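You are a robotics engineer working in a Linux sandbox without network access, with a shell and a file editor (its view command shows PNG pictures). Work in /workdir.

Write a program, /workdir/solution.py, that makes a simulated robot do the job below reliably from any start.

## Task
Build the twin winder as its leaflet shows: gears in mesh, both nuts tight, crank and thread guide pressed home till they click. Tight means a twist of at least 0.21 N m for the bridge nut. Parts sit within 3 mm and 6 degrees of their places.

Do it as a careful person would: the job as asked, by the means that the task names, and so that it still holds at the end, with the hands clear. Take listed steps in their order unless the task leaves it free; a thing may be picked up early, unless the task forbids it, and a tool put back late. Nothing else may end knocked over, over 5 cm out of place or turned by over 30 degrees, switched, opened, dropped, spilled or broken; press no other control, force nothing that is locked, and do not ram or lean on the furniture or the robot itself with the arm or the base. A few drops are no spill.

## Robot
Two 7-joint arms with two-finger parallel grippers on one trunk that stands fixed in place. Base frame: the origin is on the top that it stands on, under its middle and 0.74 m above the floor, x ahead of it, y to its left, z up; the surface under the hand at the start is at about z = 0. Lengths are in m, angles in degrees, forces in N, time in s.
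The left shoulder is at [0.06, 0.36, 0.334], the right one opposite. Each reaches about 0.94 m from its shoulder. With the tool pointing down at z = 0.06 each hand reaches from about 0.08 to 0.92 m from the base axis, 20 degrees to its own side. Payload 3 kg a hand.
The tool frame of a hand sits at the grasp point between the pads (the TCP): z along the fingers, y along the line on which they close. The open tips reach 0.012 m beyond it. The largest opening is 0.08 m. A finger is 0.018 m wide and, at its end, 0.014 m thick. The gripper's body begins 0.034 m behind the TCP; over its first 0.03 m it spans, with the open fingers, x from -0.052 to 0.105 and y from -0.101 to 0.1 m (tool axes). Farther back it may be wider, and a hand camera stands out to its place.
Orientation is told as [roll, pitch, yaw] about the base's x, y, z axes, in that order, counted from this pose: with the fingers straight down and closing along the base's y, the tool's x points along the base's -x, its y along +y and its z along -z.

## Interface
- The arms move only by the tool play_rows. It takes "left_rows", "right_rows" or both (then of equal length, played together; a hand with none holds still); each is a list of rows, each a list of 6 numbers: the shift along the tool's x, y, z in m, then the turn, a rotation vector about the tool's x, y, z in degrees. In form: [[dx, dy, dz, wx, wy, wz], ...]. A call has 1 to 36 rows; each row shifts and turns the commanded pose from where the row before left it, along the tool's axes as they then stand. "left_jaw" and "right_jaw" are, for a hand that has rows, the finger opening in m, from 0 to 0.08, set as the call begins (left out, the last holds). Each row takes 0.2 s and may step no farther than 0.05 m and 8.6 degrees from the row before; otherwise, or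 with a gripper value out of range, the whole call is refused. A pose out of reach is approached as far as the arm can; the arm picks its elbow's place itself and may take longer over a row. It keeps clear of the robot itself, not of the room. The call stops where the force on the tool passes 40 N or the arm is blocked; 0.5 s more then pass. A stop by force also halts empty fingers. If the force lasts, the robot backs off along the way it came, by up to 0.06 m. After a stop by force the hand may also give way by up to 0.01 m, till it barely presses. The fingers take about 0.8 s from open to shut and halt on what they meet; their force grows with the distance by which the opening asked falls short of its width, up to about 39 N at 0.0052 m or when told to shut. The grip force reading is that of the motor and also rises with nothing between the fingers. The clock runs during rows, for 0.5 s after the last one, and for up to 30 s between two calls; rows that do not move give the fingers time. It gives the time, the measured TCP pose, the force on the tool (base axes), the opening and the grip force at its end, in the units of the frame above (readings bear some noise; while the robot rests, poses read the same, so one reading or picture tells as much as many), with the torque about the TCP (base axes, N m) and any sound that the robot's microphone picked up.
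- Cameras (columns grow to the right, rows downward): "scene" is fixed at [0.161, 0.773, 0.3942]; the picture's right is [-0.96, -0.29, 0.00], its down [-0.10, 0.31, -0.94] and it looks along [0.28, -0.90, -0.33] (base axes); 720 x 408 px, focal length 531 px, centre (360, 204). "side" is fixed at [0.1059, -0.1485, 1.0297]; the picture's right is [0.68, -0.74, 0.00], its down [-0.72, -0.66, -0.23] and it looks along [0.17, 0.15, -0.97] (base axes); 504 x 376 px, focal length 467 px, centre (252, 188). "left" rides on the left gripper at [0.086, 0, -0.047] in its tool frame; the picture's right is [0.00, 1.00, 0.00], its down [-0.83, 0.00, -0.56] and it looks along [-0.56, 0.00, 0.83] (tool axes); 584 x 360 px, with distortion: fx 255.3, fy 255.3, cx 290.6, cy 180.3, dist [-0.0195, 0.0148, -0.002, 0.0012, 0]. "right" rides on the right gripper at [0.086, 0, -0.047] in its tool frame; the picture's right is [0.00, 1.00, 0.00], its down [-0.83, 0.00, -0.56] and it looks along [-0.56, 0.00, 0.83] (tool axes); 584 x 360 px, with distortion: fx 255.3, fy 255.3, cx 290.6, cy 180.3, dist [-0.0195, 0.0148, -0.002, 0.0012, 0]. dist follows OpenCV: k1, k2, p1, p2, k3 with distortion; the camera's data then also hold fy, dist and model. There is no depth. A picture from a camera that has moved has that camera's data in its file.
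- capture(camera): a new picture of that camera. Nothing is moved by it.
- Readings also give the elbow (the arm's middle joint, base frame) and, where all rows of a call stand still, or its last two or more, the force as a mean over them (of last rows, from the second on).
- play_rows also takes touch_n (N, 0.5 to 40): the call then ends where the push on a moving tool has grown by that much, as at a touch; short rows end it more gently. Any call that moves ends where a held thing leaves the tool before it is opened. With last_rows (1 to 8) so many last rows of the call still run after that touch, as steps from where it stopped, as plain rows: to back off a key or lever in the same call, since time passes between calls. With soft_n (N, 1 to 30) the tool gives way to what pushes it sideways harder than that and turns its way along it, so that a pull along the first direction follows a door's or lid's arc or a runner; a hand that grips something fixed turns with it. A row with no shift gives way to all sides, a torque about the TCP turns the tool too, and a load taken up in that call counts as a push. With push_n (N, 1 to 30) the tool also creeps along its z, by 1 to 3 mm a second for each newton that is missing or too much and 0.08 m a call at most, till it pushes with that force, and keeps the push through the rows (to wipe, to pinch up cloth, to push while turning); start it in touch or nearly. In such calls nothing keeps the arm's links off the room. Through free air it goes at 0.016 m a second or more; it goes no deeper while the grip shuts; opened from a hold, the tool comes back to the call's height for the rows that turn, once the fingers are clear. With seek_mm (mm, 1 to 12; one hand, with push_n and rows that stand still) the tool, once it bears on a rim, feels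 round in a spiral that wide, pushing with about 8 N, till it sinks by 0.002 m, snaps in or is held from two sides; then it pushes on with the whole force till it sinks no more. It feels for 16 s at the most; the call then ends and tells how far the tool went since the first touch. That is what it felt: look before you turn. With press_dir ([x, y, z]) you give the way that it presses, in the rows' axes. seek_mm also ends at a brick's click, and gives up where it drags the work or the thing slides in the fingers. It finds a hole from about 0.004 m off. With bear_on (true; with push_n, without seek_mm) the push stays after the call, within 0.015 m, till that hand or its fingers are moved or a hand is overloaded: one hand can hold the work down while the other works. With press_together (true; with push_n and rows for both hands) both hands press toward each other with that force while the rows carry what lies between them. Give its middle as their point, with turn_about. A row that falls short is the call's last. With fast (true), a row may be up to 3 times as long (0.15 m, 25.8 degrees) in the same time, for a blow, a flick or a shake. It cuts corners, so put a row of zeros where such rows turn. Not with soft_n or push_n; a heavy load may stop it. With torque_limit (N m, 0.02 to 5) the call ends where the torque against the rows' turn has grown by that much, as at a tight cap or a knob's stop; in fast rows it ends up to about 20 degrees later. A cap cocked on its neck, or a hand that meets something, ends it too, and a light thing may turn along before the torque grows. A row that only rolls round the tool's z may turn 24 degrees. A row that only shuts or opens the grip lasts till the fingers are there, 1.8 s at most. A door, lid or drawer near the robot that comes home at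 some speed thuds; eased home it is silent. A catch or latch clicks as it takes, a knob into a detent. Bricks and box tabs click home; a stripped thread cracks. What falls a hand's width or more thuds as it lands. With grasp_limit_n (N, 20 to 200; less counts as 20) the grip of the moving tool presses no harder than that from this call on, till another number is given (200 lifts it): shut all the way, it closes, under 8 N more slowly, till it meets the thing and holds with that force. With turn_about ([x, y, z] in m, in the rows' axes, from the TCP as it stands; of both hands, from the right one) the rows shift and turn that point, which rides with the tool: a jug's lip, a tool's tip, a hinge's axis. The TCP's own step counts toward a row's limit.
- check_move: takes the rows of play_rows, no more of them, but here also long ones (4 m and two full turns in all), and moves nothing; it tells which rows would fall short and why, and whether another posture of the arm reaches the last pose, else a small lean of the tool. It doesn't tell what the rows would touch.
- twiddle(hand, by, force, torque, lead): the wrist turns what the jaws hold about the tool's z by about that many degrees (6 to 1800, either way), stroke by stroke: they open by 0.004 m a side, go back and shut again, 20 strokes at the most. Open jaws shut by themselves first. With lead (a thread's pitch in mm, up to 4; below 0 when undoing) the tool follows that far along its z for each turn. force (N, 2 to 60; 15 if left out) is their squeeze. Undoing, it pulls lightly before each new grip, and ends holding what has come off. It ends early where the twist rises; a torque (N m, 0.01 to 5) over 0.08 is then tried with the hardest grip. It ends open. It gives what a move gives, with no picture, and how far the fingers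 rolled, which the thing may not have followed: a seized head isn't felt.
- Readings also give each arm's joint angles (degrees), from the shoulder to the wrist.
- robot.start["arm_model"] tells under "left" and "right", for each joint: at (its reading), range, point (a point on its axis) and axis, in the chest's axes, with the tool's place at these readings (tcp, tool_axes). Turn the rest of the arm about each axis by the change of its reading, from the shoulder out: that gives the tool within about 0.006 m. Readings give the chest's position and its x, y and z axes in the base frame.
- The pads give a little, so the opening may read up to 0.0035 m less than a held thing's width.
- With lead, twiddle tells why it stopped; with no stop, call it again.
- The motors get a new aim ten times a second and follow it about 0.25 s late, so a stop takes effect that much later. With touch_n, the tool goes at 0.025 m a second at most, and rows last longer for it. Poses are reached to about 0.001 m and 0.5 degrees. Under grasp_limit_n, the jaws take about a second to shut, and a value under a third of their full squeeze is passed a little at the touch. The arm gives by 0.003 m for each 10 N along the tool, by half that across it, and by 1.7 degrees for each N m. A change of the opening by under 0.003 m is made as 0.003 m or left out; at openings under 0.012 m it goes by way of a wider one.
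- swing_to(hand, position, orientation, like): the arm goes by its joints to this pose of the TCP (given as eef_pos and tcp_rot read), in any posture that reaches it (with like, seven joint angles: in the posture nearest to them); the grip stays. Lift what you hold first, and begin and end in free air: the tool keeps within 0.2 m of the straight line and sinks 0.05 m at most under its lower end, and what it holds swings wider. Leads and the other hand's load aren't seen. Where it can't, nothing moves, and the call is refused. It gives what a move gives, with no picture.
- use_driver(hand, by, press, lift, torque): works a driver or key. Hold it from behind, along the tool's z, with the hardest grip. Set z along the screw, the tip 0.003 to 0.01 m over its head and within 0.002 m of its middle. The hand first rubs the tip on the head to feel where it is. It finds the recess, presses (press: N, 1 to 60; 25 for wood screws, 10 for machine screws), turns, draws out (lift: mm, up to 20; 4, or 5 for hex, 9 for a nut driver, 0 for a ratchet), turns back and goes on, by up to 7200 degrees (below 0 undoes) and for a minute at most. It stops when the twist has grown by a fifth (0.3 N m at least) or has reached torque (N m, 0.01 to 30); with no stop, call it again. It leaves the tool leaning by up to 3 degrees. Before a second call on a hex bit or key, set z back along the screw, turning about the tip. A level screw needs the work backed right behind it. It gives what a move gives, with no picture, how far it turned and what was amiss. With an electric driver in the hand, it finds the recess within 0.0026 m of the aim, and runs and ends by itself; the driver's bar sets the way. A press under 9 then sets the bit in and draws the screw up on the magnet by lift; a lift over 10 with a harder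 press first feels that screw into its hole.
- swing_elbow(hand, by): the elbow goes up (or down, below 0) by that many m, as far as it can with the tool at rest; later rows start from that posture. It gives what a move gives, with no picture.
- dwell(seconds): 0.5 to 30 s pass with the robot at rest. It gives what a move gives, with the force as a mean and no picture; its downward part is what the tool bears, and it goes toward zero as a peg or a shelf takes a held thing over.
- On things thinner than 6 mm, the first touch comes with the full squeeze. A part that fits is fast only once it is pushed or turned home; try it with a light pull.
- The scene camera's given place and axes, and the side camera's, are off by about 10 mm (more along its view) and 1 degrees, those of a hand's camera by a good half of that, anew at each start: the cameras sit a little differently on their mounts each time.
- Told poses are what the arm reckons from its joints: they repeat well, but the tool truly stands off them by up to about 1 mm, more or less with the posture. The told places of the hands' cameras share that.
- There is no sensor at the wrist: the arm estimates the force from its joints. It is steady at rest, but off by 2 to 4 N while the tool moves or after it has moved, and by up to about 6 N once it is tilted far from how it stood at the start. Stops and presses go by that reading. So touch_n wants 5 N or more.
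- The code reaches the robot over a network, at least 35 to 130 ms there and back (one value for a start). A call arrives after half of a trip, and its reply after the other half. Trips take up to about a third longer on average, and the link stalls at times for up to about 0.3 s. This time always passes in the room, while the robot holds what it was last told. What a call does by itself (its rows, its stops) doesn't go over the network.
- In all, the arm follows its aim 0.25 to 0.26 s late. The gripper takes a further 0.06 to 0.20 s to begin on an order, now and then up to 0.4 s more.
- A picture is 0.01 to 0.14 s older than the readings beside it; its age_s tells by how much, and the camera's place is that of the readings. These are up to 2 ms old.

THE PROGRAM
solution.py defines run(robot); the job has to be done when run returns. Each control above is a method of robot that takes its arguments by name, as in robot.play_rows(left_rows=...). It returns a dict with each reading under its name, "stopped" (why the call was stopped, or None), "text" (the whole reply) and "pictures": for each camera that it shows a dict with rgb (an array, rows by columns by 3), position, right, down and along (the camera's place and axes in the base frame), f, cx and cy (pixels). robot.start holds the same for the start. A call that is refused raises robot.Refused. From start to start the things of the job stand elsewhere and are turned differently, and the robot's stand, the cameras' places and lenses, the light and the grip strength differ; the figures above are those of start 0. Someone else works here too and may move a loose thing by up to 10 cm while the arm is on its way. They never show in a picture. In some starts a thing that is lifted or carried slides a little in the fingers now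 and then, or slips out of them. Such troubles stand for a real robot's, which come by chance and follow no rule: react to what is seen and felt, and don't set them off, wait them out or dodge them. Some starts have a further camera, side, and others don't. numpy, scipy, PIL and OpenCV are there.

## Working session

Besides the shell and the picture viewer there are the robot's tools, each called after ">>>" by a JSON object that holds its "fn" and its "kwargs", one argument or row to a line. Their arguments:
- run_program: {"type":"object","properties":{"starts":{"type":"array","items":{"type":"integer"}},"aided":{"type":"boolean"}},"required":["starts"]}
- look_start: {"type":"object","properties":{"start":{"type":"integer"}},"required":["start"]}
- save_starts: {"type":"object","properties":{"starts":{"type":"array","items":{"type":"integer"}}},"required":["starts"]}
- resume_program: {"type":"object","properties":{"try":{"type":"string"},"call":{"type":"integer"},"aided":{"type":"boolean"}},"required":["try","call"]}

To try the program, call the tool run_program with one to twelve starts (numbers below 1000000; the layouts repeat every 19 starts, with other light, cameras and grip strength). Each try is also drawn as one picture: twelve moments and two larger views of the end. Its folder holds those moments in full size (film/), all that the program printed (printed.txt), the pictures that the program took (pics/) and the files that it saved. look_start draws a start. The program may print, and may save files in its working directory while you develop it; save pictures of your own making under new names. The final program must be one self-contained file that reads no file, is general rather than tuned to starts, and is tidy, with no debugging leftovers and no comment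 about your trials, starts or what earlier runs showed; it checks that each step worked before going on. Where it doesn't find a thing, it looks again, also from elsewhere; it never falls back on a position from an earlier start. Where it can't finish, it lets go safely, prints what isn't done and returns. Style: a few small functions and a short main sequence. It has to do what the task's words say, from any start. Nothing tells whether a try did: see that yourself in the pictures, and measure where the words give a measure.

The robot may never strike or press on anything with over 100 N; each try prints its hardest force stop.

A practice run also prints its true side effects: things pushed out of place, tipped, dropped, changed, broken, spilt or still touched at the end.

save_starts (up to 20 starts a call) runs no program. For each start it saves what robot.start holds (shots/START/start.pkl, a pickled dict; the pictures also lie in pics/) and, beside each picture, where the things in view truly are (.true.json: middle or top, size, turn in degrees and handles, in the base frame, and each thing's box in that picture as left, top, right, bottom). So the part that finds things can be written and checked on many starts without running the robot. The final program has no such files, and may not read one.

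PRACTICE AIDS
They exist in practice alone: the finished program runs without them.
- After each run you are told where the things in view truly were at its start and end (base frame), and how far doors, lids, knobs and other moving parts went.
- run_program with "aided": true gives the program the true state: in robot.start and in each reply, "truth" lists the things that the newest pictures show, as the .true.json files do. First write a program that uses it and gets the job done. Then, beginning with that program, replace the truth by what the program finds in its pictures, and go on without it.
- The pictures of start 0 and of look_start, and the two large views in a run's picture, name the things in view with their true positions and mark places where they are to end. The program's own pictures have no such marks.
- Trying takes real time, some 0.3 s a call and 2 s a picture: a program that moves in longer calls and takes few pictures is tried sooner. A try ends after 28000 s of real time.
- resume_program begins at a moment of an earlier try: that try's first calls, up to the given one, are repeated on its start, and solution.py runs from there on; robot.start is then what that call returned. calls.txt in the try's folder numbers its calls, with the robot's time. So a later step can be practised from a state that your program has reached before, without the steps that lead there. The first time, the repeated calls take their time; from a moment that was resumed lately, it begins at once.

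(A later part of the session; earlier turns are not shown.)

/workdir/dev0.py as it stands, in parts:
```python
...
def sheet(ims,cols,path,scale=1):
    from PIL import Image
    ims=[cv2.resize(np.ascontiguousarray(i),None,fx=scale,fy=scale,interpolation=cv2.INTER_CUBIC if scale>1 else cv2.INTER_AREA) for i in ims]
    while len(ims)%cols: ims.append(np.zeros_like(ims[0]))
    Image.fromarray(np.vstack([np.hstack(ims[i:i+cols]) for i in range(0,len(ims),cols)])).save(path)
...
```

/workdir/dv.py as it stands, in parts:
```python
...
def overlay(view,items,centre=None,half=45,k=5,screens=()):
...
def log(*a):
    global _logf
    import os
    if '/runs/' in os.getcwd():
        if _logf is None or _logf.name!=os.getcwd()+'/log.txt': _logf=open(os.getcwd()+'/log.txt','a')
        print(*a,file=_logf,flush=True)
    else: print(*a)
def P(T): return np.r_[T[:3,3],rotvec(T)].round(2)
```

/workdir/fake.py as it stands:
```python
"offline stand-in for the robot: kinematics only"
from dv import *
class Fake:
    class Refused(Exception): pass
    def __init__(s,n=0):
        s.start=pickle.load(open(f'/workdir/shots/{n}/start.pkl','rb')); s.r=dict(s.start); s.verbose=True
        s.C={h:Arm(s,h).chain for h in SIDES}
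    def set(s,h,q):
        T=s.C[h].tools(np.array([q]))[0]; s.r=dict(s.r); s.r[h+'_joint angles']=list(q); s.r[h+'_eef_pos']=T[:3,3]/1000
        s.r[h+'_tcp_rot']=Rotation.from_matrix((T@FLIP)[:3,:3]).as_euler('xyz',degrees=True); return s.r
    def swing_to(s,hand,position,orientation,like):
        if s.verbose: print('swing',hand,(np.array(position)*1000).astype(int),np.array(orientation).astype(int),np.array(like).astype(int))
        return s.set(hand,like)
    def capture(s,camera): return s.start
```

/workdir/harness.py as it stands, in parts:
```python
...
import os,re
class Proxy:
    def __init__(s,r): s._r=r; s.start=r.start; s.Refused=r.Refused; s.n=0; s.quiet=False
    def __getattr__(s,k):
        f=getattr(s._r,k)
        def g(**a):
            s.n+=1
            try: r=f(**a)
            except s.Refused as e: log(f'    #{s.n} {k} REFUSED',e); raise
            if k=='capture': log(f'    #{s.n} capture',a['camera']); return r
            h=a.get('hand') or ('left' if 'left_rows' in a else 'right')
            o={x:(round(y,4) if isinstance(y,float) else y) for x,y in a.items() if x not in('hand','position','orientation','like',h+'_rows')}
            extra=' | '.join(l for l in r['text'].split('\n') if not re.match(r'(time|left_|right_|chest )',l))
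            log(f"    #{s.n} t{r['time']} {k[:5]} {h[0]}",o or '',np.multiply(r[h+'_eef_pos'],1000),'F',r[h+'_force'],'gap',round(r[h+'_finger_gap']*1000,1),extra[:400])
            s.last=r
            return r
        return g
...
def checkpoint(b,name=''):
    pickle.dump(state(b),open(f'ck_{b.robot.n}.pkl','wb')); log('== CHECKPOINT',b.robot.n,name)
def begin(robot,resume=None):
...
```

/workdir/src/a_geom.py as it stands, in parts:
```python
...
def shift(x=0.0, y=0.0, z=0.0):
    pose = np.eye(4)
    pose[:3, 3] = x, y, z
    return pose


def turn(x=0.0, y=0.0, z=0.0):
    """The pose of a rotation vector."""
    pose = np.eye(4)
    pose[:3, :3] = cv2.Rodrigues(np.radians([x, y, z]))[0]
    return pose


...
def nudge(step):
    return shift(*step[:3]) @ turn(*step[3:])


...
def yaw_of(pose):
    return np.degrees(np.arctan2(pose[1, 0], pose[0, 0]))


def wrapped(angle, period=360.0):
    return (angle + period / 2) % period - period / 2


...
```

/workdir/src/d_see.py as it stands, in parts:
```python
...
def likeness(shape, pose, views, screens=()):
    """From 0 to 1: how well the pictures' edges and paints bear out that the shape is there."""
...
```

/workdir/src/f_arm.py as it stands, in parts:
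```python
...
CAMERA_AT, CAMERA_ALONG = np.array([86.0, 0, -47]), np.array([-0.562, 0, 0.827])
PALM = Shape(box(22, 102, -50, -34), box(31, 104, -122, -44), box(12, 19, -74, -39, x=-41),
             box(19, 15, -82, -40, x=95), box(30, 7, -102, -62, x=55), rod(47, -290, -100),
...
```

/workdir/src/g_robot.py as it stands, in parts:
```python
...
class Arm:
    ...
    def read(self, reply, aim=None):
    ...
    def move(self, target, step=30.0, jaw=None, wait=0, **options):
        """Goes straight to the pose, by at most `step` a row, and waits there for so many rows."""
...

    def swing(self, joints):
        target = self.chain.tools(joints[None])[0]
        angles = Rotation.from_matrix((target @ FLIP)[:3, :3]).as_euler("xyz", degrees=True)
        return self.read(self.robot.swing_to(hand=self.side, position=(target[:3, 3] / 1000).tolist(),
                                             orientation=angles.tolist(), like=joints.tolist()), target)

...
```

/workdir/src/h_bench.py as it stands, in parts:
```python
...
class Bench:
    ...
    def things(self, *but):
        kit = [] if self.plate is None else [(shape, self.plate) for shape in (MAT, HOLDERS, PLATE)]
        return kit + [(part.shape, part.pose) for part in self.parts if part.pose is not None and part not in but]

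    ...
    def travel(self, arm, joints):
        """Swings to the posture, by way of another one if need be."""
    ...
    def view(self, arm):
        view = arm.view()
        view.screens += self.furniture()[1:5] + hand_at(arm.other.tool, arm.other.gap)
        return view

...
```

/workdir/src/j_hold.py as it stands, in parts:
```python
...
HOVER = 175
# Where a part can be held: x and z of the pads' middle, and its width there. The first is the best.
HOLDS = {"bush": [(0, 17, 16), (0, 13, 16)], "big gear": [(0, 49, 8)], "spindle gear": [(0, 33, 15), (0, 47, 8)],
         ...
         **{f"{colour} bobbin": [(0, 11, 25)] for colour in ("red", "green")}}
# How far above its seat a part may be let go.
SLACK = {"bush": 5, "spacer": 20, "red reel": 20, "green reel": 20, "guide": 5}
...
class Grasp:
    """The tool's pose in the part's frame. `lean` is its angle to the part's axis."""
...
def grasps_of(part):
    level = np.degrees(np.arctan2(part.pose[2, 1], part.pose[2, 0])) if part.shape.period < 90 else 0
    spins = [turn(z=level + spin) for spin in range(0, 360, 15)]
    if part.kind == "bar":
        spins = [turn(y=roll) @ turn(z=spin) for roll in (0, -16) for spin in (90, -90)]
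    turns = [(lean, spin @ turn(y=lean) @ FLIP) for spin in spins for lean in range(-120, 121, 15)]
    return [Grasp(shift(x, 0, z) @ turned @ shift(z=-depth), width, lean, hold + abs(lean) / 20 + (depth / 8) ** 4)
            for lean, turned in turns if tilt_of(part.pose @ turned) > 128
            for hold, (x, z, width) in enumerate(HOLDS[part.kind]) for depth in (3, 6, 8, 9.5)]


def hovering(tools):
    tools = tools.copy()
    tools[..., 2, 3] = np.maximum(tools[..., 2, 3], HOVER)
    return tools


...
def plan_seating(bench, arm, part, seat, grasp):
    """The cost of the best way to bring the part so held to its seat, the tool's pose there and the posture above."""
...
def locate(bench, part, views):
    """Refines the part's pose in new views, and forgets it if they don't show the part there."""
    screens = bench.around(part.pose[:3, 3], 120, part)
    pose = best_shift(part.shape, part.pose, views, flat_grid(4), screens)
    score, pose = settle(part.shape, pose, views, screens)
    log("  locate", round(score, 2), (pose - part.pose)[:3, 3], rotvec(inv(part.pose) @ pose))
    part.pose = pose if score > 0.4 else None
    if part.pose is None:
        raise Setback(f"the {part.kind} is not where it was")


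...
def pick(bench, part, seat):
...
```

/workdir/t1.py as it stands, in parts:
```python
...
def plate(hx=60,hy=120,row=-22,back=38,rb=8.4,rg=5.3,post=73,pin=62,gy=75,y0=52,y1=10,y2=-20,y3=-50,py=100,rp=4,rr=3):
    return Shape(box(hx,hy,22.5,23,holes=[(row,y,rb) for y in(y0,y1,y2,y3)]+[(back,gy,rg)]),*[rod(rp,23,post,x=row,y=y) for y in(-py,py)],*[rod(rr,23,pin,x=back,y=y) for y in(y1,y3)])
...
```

View /workdir/start0/pics/000_side.png

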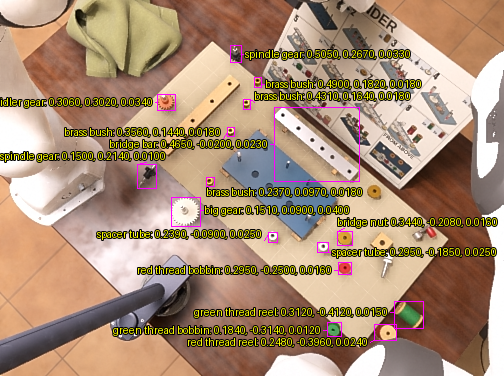

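```bash
cd /workdir; ls runs runs/010_start2 runs/010_start2/film v | head -150; cat t11.py data.py
```

```text
runs:
002_start0
003_start0
004_start0
005_start0
006_start12
007_start0
007_start1
007_start2
008_start10
008_start11
008_start12
008_start13
008_start14
008_start3
008_start4
008_start5
008_start6
008_start7
008_start8
008_start9
009_start2
010_start2

runs/010_start2:
calls.txt
ck_106.pkl
ck_113.pkl
ck_127.pkl
ck_134.pkl
ck_147.pkl
ck_153.pkl
ck_87.pkl
ck_93.pkl
film
film.png
log.txt
m104.png
m106.png
m112.png
m125.png
m127.png
m133.png
m145.png
m147.png
m152.png
m85.png
m87.png
m92.png
pics
printed.txt
sleeper.png
solution.py
survey.pkl

runs/010_start2/film:
00_0s.png
01_17s.png
02_29s.png
03_54s.png
04_74s.png
05_86s.png
06_112s.png
07_156s.png
08_185s.png
09_231s.png
10_257s.png
11_295s.png

v:
a.png
b.png
c.png
found0.pkl
found1.pkl
found10.pkl
found11.pkl
found12.pkl
found13.pkl
found14.pkl
found2.pkl
found3.pkl
found4.pkl
found5.pkl
found6.pkl
found7.pkl
found8.pkl
found9.pkl
leaf0.png
leaf1.png
leaf2.png
o1.txt
o2.txt
scene0.png
scene1.png
scene2.png
side0.png
side1.png
side2.png
from fake import *
SEAT={'bush':(-22,-50,14),'big gear':(-22,52,18),'spindle gear':(-22,-50,18),'idler gear':(-22,-20,18),'spacer':(-22,-100,24),'bar':(-22,0,56),'nut':(-22,-100,64),'guide':(38,75,12),'red reel':(38,10,24),'green reel':(38,-50,24),'red bobbin':(-22,10,67),'green bobbin':(-22,-50,67),'crank':(-22,52,88)}
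for n in map(int,sys.argv[1:]):
    b=Bench(Fake(n)); b.plate,F=pickle.load(open(f'v/found{n}.pkl','rb')); print('start',n); t=time.time()
    for p,(_,q) in zip(b.parts,F): p.pose=q
    for p in b.parts:
        if p is b.parts[12]: b.parts[11].pose=b.plate@shift(-22,100,64)
        for k in range(1+(p.shape.reversible and tilt_of(p.pose)>60)):
            try: plan_pick(b,p,b.plate@shift(*SEAT[p.kind])@turn(z=-90*(p.kind=='crank')))
            except Setback as e: print('FAIL',e,P(p.pose)[:3].round(),int(tilt_of(p.pose)))
            p.pose=p.pose@shift(*p.shape.middle)@FLIP@shift(*-p.shape.middle)
        if p.kind in('bar','big gear','red reel','green reel','nut','guide'): p.pose=b.plate@shift(*SEAT[p.kind]); continue
        p.pose=None
    print(time.time()-t)
from dv import *
import os
def runs(): return {int(d.split('start')[1]):d for d in sorted(glob.glob('/workdir/runs/0*')) if os.path.exists(d+'/survey.pkl')}
def mkview(d,E):
    v=View.__new__(View); v.rgb=d['rgb']; v.lens=d['lens']; v.told=d['told']; v.size=v.rgb.shape[1::-1]
    v.log=np.log(cv2.GaussianBlur(v.rgb.astype(np.float32),(0,0),0.6)+40); v.pose=v.told@E
    v.screens=list(zip([fingers(80),TRUNK,FOOT,FOOT,PALM,fingers(80)],d['screens'])); return v
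def survey(n):
    o=pickle.load(open(runs()[n]+'/survey.pkl','rb'))
    V={h:[mkview(d,o[h][0]) for d in o[h][2]] for h in o}; T=o['right'][1]
    for h in V:
        p=palette_for(mat_colour(V[h][:6],T))
        for v in V[h]: v.palette=p; v.screens.append((LEAFLET,T@LEAFLET_POSE))
    return V,T
def truth(n):
    best=[]
    for f in glob.glob(f'/workdir/shots/{n%19}/pics/*.true.json'):
        for t in json.load(open(f))['things']:
            if not any(b['centre']==t['centre'] for b in best): best.append(t)
    K={'brass bush':'bush','spacer tube':'spacer','bridge bar':'bar','bridge nut':'nut'}
    return [(K.get(t['name'],t['name'].replace('thread ','')),np.array(t['centre'])*1000,t['yaw'],t['tilt']) for t in best]
def ortho(v,z,x0=-40,x1=600,y0=-600,y1=480,k=1):
    X,Y=np.meshgrid(np.arange(x1,x0,-1/k),np.arange(y1,y0,-1/k),indexing='ij')
    px=v.project(np.dstack([X,Y,0*X+z]).reshape(-1,3)).reshape(*X.shape,2)
    ok=((px>0)&(px<np.array(v.size)-1)).all(-1)&~((px[...,1]>240)&(abs(px[...,0]-290)>90))
    return sample(v.rgb,px),ok
```

View /workdir/runs/010_start2/sleeper.png

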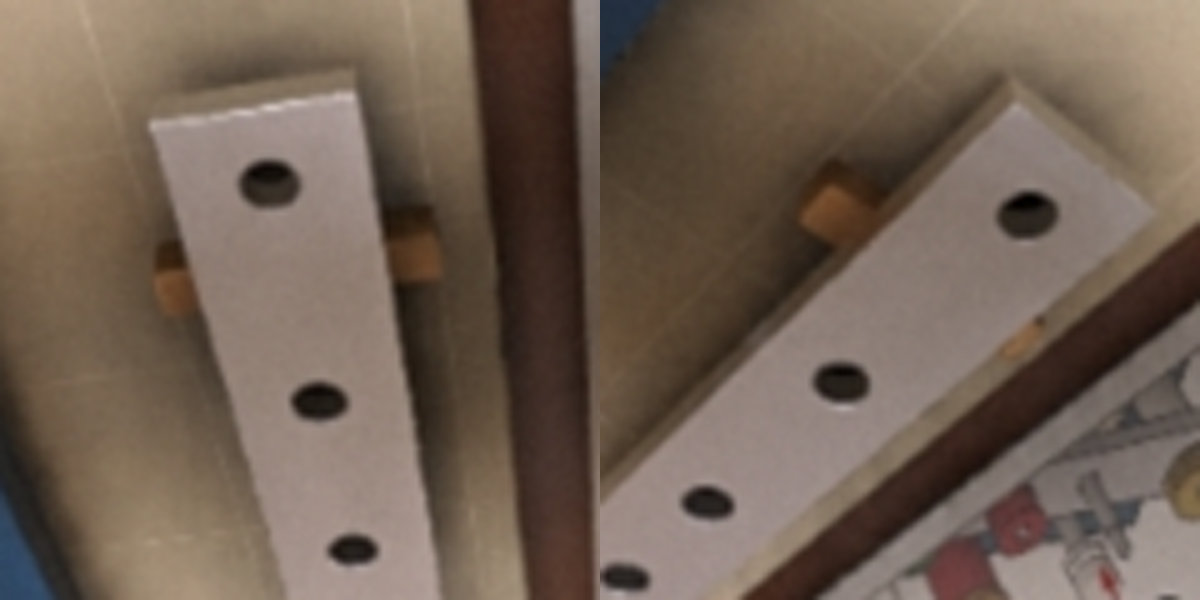

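View /workdir/v/leaf1.png

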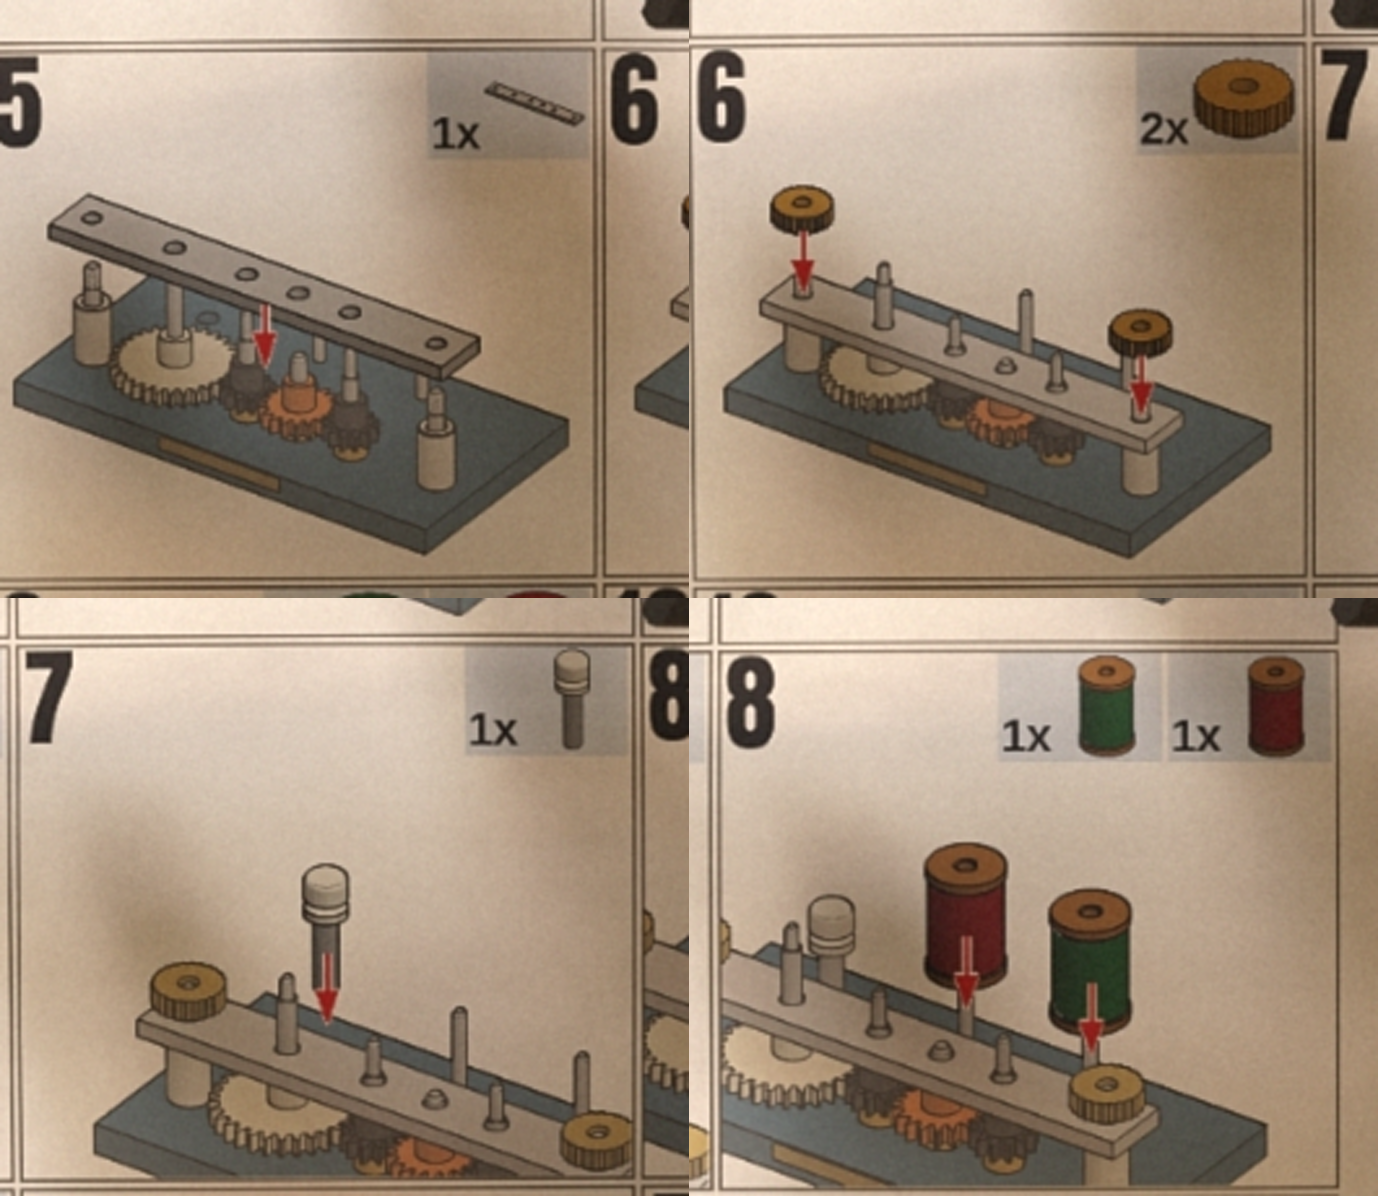

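View /workdir/runs/010_start2/m127.png

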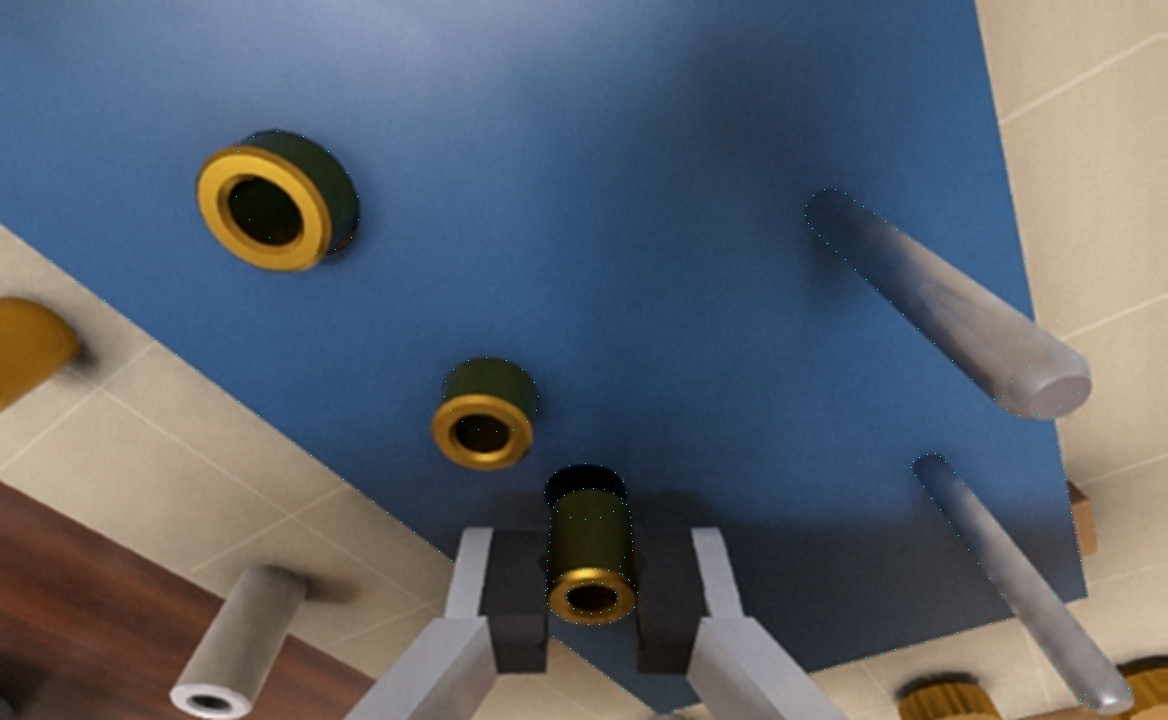

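```bash
cd /workdir && ./lg 2 010 | sed -n 95,150p | cut -c1-260; cat runs/010_start2/printed.txt | tail -20
```

```text
put 0.17002699495305085 [ 318.18 -10.14 34.31 75.57 -163.36 0.03] [ 53.54 -3.34 0. 149.37 -0.03 33.98 3.93]
 #103 t184.9 swing r [317.4 -10.3 175.1] F [1.3, -0.1, 0.7] gap 14.7 
 measure hover hand [-1.69 0.35 1.16 -0. -2.28 -0.02] [-2.15 0.35 1.11] plate [-0.09 -0.02 -0.68 0. 0. -0.01]
 #105 t187.0 play_ r [317.8 -9.9 48.7] F [-0.3, -0.8, -0.4] gap 14.7 right joints allow a turn about the tools z of: [160.0, -260.0]
 measure above hand [-1.64 0.59 0.64 -0. -0.22 -0.01] [-1.64 0.61 0.61] plate [-0.17 -0.06 0.25 0.01 0. 0. ]
== CHECKPOINT 106 above bush
 #107 t188.3 play_ r [317.7 -9.7 45.9] F [1.1, 0.6, -0.2] gap 14.7 right joints allow a turn about the tools z of: [160.0, -260.0]
 #108 t189.5 play_ r {touch_n: 7} [317.4 -9.9 43.4] F [1.4, -0.2, -0.7] gap 14.7 right joints allow a turn about the tools z of: [160.0, -260.0] | stopped in row 3 (right hand): the force on the tool changed by as much as was asked; the commanded pose now lies
 z 23.484141902803845 seat 14.307645513716462
 #109 t203.8 play_ r {push_n: 10, seek_mm: 3} [317.8 -10.3 37.4] F [-0.3, -0.9, 0.1] gap 14.9 right joints allow a turn about the tools z of: [160.0, -260.0] | the right tool went since the first touch: [0.0004, -0.0004, -0.0051] | stopped in row 4 (right hand
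 z 17.48264407823297 [ 0.12 -0.32]
 #110 t205.2 play_ r {right_jaw: 0.023} [317.9 -10.3 37.4] F [0.7, -0.2, 0.8] gap 22.8 right joints allow a turn about the tools z of: [160.0, -260.0]
 #111 t206.2 play_ r [317.7 -10.6 87.4] F [0.4, -1.4, -1.3] gap 22.8 right joints allow a turn about the tools z of: [160.0, -260.0]
 seated [ 0. -0.03 2.81 0. -0. -0. ]
 #113 t207.8 play_ r [317.8 -10.8 175. ] F [0.3, -0.8, 0.2] gap 22.8 right joints allow a turn about the tools z of: [110.0, -210.0]
== CHECKPOINT 113 done bush
 #114 t213.4 swing r [ 245.4 -871.4 322.5] F [1.8, -2.9, -0.5] gap 22.8 
 #115 t217.0 swing l [385.2 -88.1 355. ] F [1.0, 1.2, 1.0] gap 80.0 
 #116 t219.1 swing l [ 425.5 -142.2 174.9] F [0.9, 1.7, -0.3] gap 80.0 
 locate 0.77 [0.07 0.45 0. ] [-0. 0. -0.]
 #118 t220.6 play_ l {left_jaw: 0.03} [ 425. -141.6 69.2] F [1.9, 1.0, 0.5] gap 30.4 left joints allow a turn about the tools z of: [130.0, -260.0]
 locate 0.76 [ 0.14 0.05 -0.01] [-0. 0. -0.]
 #120 t221.5 play_ l [ 424.8 -141.7 58.3] F [1.9, 1.3, 0.1] gap 30.4 left joints allow a turn about the tools z of: [130.0, -270.0]
 #121 t223.3 play_ l {touch_n: 9} [ 425.2 -141.8 28.9] F [-0.5, 1.2, 0.5] gap 30.4 left joints allow a turn about the tools z of: [130.0, -270.0]
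 #122 t224.2 play_ l {left_jaw: 0.0} [ 425.1 -141.7 28.8] F [-0.5, 1.2, 0.4] gap 15.0 left joints allow a turn about the tools z of: [130.0, -270.0]
 #123 t226.4 play_ l [ 425. -141.8 174.5] F [1.8, 0.4, -1.1] gap 15.0 left joints allow a turn about the tools z of: [130.0, -260.0]
put 0.10175490668844991 [318.07 -40.14 34.32 158.69 84.91 -0. ] [ 57.14 2.71 0.01 141.64 0. 35.64 -66.55]
 #124 t228.4 swing l [317.8 -40. 174.9] F [2.3, 0.3, -0.1] gap 15.0 
 measure hover hand [-1.77 0.23 0.7 -0.01 1.6 0.03] [-1.72 0.21 1.08] plate [-0.15 0.53 -0.39 0. 0. 0.13]
 #126 t230.6 play_ l [318.6 -40.9 49.4] F [0.2, 1.0, -0.5] gap 15.0 left joints allow a turn about the tools z of: [190.0, -230.0]
 measure above hand [-0.05 0.05 0.28 -0. -3.01 -0.01] [-0.7 0.08 0.23] plate [-0.04 0.27 0.14 0. 0. 0.21]
== CHECKPOINT 127 above bush
 #128 t232.1 play_ l [318.2 -40.4 46.9] F [0.2, 1.2, -0.1] gap 15.0 left joints allow a turn about the tools z of: [190.0, -230.0]
 #129 t233.5 play_ l {touch_n: 7} [318.3 -40. 42.9] F [0.9, 1.8, -0.4] gap 15.0 left joints allow a turn about the tools z of: [190.0, -230.0] | stopped in row 4 (left hand): the force on the tool changed by as much as was asked; the commanded pose now lies on
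 z 22.83812680749544 seat 14.316426624094202
 #130 t244.1 play_ l {push_n: 10, seek_mm: 3} [317.7 -38.7 38.9] F [0.4, 1.3, 0.3] gap 15.0 left joints allow a turn about the tools z of: [190.0, -230.0] | the left tool went since the first touch: [-0.0005, 0.0013, -0.003] | stopped in row 4 (left hand): it 
 z 18.837879221920286 [-0.24 1.34]
 #131 t245.1 play_ l {left_jaw: 0.023} [317.7 -38.7 38.8] F [-0.1, 1.4, -0.1] gap 22.9 left joints allow a turn about the tools z of: [190.0, -230.0]
 #132 t246.0 play_ l [317.4 -38.3 88.7] F [1.5, 0.9, -0.2] gap 22.9 left joints allow a turn about the tools z of: [190.0, -230.0]
 seated [-0.03 0.05 2.43 -0. -0. 0. ]
 #134 t247.8 play_ l [317.6 -38.1 174.7] F [0.5, 0.7, -1.0] gap 22.9 left joints allow a turn about the tools z of: [140.0, -180.0]
== CHECKPOINT 134 done bush
 #135 t253.2 swing l [245.8 871.9 322.4] F [2.3, 1.7, -0.7] gap 22.9 
 #136 t257.4 swing r [244.3 45.9 175.3] F [-1.4, -0.7, -0.8] gap 22.8 
 locate 0.42 [ 0.15 -0.11 -0.32] [ 1.43 -0.11 0. ]
 #138 t258.9 play_ r {right_jaw: 0.03} [243. 44.4 68. ] F [-1.1, -0.2, -1.1] gap 29.8 right joints allow a turn about the tools z of: [160.0, -250.0]
 locate 0.85 [ 0.07 -0.07 -0.03] [-0. 0. -0.02]
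 #140 t259.8 play_ r [244.4 44.7 58.6] F [-0.2, 0.2, -0.2] gap 29.8 right joints allow a turn about the tools z of: [160.0, -250.0]
 #141 t261.5 play_ r {touch_n: 9} [243.4 43.9 28. ] F [-0.7, -1.1, 0.0] gap 29.8 right joints allow a turn about the tools z of: [160.0, -260.0]
 #142 t262.9 play_ r {right_jaw: 0.0} [243.4 43.9 28. ] F [-0.8, -1.2, -0.1] gap 14.9 right joints allow a turn about the tools z of: [160.0, -260.0]
 #143 t265.2 play_ r [243.8 44.2 174.5] F [-1.2, -0.5, -1.5] gap 14.9 right joints allow a turn about the tools z of: [120.0, -200.0]
put 0.3888749367939521 [ 317.97 -70.14 34.33 93.64 -153.72 0.03] [ 48.26 -10.65 0.04 157.82 -0.02 32.84 -14.37]
 #144 t266.5 swing r [317.9 -70.4 175.1] F [-0.2, -0.4, -0.7] gap 14.9 
 measure hover hand [-1.92 0.78 0.68 0. -1.74 -0.06] [-2.34 0.76 0.63] plate [-0.25 -0.2 0.14 0. 0. 0.04]
 #146 t268.8 play_ r [317.2 -70.1 49.4] F [-0.5, -0.6, -0.6] gap 14.9 right joints allow a turn about the tools z of: [180.0, -240.0]
 measure above hand [-0.8 0.65 0.27 -0. -0.52 -0.05] [-0.87 0.65 0.24] plate [-0.37 0.16 0.09 0. -0. 0.07]
```

```bash
cd /workdir && python3 - <<'E'
import re
def sub(f,a,b):
    s=open(f).read(); assert a in s,(f,a); open(f,'w').write(s.replace(a,b,1))
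sub('harness.py',"(time|left_|right_|chest )","(time|left_|right_|chest |(left|right) joints allow)")
sub('harness.py',"extra=' | '.join(","extra=short(' | '.join(")
sub('harness.py',"',l))\n","',l)))\n")
sub('harness.py',"class Proxy:","""def short(t):
    for a,b in ((r'; the commanded pose[^|]*',''),(r'the force on the tool changed by as much as was asked','touch'),(r'stopped in row (\\d+) \\((left|right) hand\\)',r'STOP \\1'),(r'the (left|right) tool went since the first touch','went')): t=re.sub(a,b,t)
    return t
class Proxy:""")
sub('src/f_arm.py',"box(22, 102, -50, -34), box(31, 104, -122, -44)","box(23, 102, -57, -34), box(31, 104, -122, -56)")
sub('src/h_bench.py',"< 0.3:","< 1:")
s=open('src/j_hold.py').read()
a=s.index('# Where a part'); b=s.index('# How far above')
s=s[:a]+'''# Where a part can be held: the pads' middle, and its width there. The first is the best.
HOLDS = {"bush": [(0, 0, 19.5, 16), (0, 0, 13, 16)], "big gear": [(0, 0, 49, 8)],
         "spindle gear": [(0, 0, 33, 15), (0, 0, 47, 8)], "idler gear": [(0, 0, 33, 15), (0, 0, 47, 8), (0, 0, 21, 38)],
         "spacer": [(0, 0, 25, 18)], "bar": [(0, -20, 7, 32)], "nut": [(0, 0, 13, 29.4)], "guide": [(0, 0, 46, 18)],
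         "crank": [(0, 0, 10.5, 20), (30, 0, 21, 14.6), (30, 0, 24, 14.6)],
         **{f"{colour} reel": [(0, 0, 38, 31)] for colour in ("red", "green")},
         **{f"{colour} bobbin": [(0, 0, 11, 25)] for colour in ("red", "green")}}
'''+s[b:]
s=s.replace("Grasp(shift(x, 0, z) @","Grasp(shift(*point) @").replace("for hold, (x, z, width) in","for hold, (*point, width) in").replace("for roll in (0, -16)","for roll in (0, -13, -16)")
s=s.replace("score > 0.4 else","score > 0.33 else")
open('src/j_hold.py','w').write(s)
sub('src/g_robot.py',"    def swing(self","""    def home_in(self, target):
        \"\"\"Goes to the pose and makes up for what the joints' friction leaves of the way.\"\"\"
        self.move(target)
        for _ in range(3):
            miss = (target - self.tool)[:2, 3]
            if norm(miss) > 0.25:
                self.move(shift(*0.8 * miss) @ self.aim)

    def swing(self""")
E
cat > ed.py <<'E'
def sub(f,a,b):
    import glob
    if '.' not in f: f=glob.glob(f'/workdir/src/{f}_*.py')[0]
    s=open(f).read(); assert s.count(a)==1,(f,s.count(a),a); open(f,'w').write(s.replace(a,b,1))
def span(f,a,b,new):
    "replace from a up to (not including) b"
    import glob
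    if '.' not in f: f=glob.glob(f'/workdir/src/{f}_*.py')[0]
    s=open(f).read(); assert s.count(a)==1,(f,s.count(a),a); i=s.index(a); j=s.index(b,i+1) if b else len(s); open(f,'w').write(s[:i]+new+s[j:])
E
cat > solution.py <<'E'
import sys
sys.path.insert(0,'/workdir')
from harness import *
def shot(b,v,items,screens=()): sheet([overlay(v,items,k=2,screens=screens)],1,f'm{b.robot.n}.png')
def measure(b,arm):
    v=b.view(arm); part=arm.load
    x=fit(part.shape,[v],lambda x,v:arm.tool@nudge(x)@part.in_hand,[3,2,.15,.5,2,5],[5,4,3,2,2])
    part.in_hand=nudge(x)@part.in_hand; held=arm.tool@part.in_hand
    p=fit(PLATE,[v],lambda x,v:shift(*x)@b.plate,[2,2],[4,3,2,2],[(part.shape,held)]+b.things()[3:])
    log('  measure hand',x,'plate',p,round(likeness(part.shape,held,[v]),2))
    shot(b,v,[(part.shape,held),(PLATE,shift(*p)@b.plate)])
    return shift(*p)
def on_seat(part,seat,near):
    spin=yaw_of(inv(seat)@near)
    return seat@turn(z=spin-wrapped(spin,part.shape.period or 1e-3))
def put(b,arm,seat,entry,release=True):
    part=arm.load
    c,tool,q=plan_seating(b,arm,part,seat,arm.grasp); log('put',part.kind,round(c,1),P(tool))
    b.travel(arm,q)
    pose=tool@inv(arm.grasp.tool); tool=pose@inv(part.in_hand)
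    arm.move(shift(z=entry+7)@tool); off=measure(b,arm); checkpoint(b,'above '+part.kind)
    tool=off@pose@inv(part.in_hand); log('  want',tool[:3,3])
    arm.home_in(shift(z=entry+2)@tool)
    arm.move(shift(z=-entry-5)@arm.aim,step=2,touch_n=7)
    log('  z',(arm.tool@part.in_hand)[2,3],'seat',seat[2,3])
    if (arm.tool@part.in_hand)[2,3]>seat[2,3]+entry-3:
        arm.move(arm.aim,wait=3,push_n=10,seek_mm=3)
        log('  z',(arm.tool@part.in_hand)[2,3],(arm.tool-tool)[:2,3])
    arm.move(arm.aim,jaw=arm.grasp.width+7)
    arm.load=None; part.pose=pose; part.fitted=True
    arm.move(shift(z=50)@arm.aim); v=b.view(arm)
    x=fit(part.shape,[v],lambda x,v:off@pose@nudge(x),[.3,.3,4,.1,.1,5],[6,4,3,2,2],b.things(part))
    log('  seated',x); shot(b,v,[(part.shape,off@pose@nudge(x))],b.things(part)); part.pose=pose@turn(z=x[5])
    arm.move(hovering(arm.aim)); checkpoint(b,'done '+part.kind)
def nxt(b,kind): return next(p for p in b.parts if p.kind==kind and not p.fitted)
def run(robot):
    b=begin(robot)
    for y in GEAR_YS:
        seat=b.plate@shift(GEAR_ROW,y,15); put(b,pick(b,nxt(b,'bush'),seat),seat,9)
    last=None
    for kind,y in zip(['spindle gear','idler gear','spindle gear','big gear'],GEAR_YS[::-1]):
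        part=nxt(b,kind); ph=0
        if last: ph=-90+part.shape.period*(0.5-(yaw_of(inv(b.plate)@last.pose)-90)/last.shape.period)
        seat=b.plate@shift(GEAR_ROW,y,19)@turn(z=ph); put(b,pick(b,part,seat),seat,14); last=part
    for y in POST_YS:
        seat=b.plate@shift(GEAR_ROW,y,24); put(b,pick(b,nxt(b,'spacer'),seat),seat,51)
    seat=b.plate@shift(GEAR_ROW,0,56); put(b,pick(b,nxt(b,'bar'),seat),seat,43)
E
export OMP_NUM_THREADS=1 OPENBLAS_NUM_THREADS=1; timeout 200 python3 t11.py 2 0 | cut -c1-200
```

```text
start 2
pick bar [465. -20.  20.] 0 2.7 left 0 13.0 46 [ 55  12  -8 130 -15  28 -29]
pick guide [ 461. -368.   16.] 86 5.7 right 75 48.0 32 [ -11    3   13  138   -5   48 -193]
pick green bobbin [ 186. -281.    6.] 31 5.0 left -30 16.0 39 [ 80  21   0 118  -1  24 -76]
FAIL the crank is out of reach [('l', -90), ('l', 90), ('r', -90), ('r', 90), ('l', -90), ('l', 90), ('r', -90), ('r', 90), ('r', -105), ('r', 105), ('r', -90), ('r', 90)] [ 430. -368.   19.] 89
10.150785446166992
start 0
FAIL the spindle gear is out of reach [] [181. 214.  19.] 105
pick bar [465. -20.  18.] 0 2.7 left 0 13.0 46 [ 55  12  -8 130 -15  28 -30]
FAIL the guide is out of reach [] [ 336. -324.   13.] 84
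pick green reel [ 313. -436.   15.] 89 5.6 left -45 42.0 45 [  41   45   28  100  -31   -3 -179]
pick green reel [ 311. -388.   15.] 90 5.5 right -45 40.0 45 [-30 -11 -10 159  31  69  25]
pick green bobbin [ 186. -315.    8.] 35 4.6 left -45 15.0 39 [  73   29    4  104   12   38 -100]
FAIL the crank is out of reach [('r', 90), ('r', -90), ('r', 90), ('r', 90), ('r', -90), ('r', -90), ('r', 90), ('r', -90), ('r', 105), ('l', -105), ('r', -105)] [ 459. -317.   18.] 90
9.395729303359985
```

>>> {"fn": "run_program", "kwargs": {
  "starts": [2]
}}

```text
start 2: the program ran to its end; ended at 334 s after 232 calls; force stops 0; side effects: none; picture: runs/011_start2/film.png
truly, at the start (base frame, m): brass bush middle [0.244, 0.044, 0.018], turned 140.0 degrees; brass bush middle [0.484, 0.204, 0.018], turned 130.0 degrees; brass bush middle [0.297, 0.148, 0.018], turned 36.0 degrees; brass bush middle [0.425, -0.142, 0.018], turned -48.0 degrees; big gear middle [0.163, 0.228, 0.04], turned 89.0 degrees; spindle gear middle [0.383, 0.318, 0.042], turned 52.0 degrees; idler gear middle [0.14, 0.128, 0.025], turned -56.0 degrees; spindle gear middle [0.452, 0.286, 0.042], turned 78.0 degrees; bridge bar middle [0.465, -0.02, 0.023], turned -90.0 degrees; spacer tube middle [0.212, -0.037, 0.025], turned -25.0 degrees; red thread bobbin middle [0.295, -0.25, 0.016], turned -90.0 degrees; red thread reel middle [0.25, -0.315, 0.033], turned -90.0 degrees; spacer tube middle [0.261, -0.185, 0.025], turned -113.0 degrees; green thread bobbin middle [0.183, -0.281, 0.012], turned -177.0 degrees; green thread reel middle [0.32, -0.371, 0.033], turned 111.0 degrees; bridge nut middle [0.356, -0.213, 0.016], turned -166.0 degrees
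truly, at the end (base frame, m): brass bush middle [0.317, -0.07, 0.024], turned 122.0 degrees; brass bush middle [0.317, -0.01, 0.03], turned -172.0 degrees; brass bush middle [0.318, 0.032, 0.024], turned 20.0 degrees; brass bush middle [0.317, -0.04, 0.028], turned -4.0 degrees; big gear middle [0.317, 0.032, 0.059], turned 32.0 degrees; spindle gear middle [0.317, -0.009, 0.061], turned 61.0 degrees; idler gear middle [0.317, -0.037, 0.048], turned -41.0 degrees; spindle gear middle [0.317, -0.07, 0.052], turned -60.0 degrees; bridge bar middle [0.317, -0.019, 0.075], turned -90.0 degrees; spacer tube middle [0.318, 0.08, 0.041], turned -41.0 degrees; red thread bobbin middle [0.295, -0.25, 0.016], turned -90.0 degrees; red thread reel middle [0.25, -0.315, 0.033], turned -90.0 degrees; spacer tube middle [0.317, -0.12, 0.041], turned -9.0 degrees; green thread bobbin middle [0.183, -0.281, 0.012], turned -177.0 degrees; green thread reel middle [0.32, -0.371, 0.033], turned 111.0 degrees; bridge nut middle [0.356, -0.213, 0.016], turned -166.0 degrees
```

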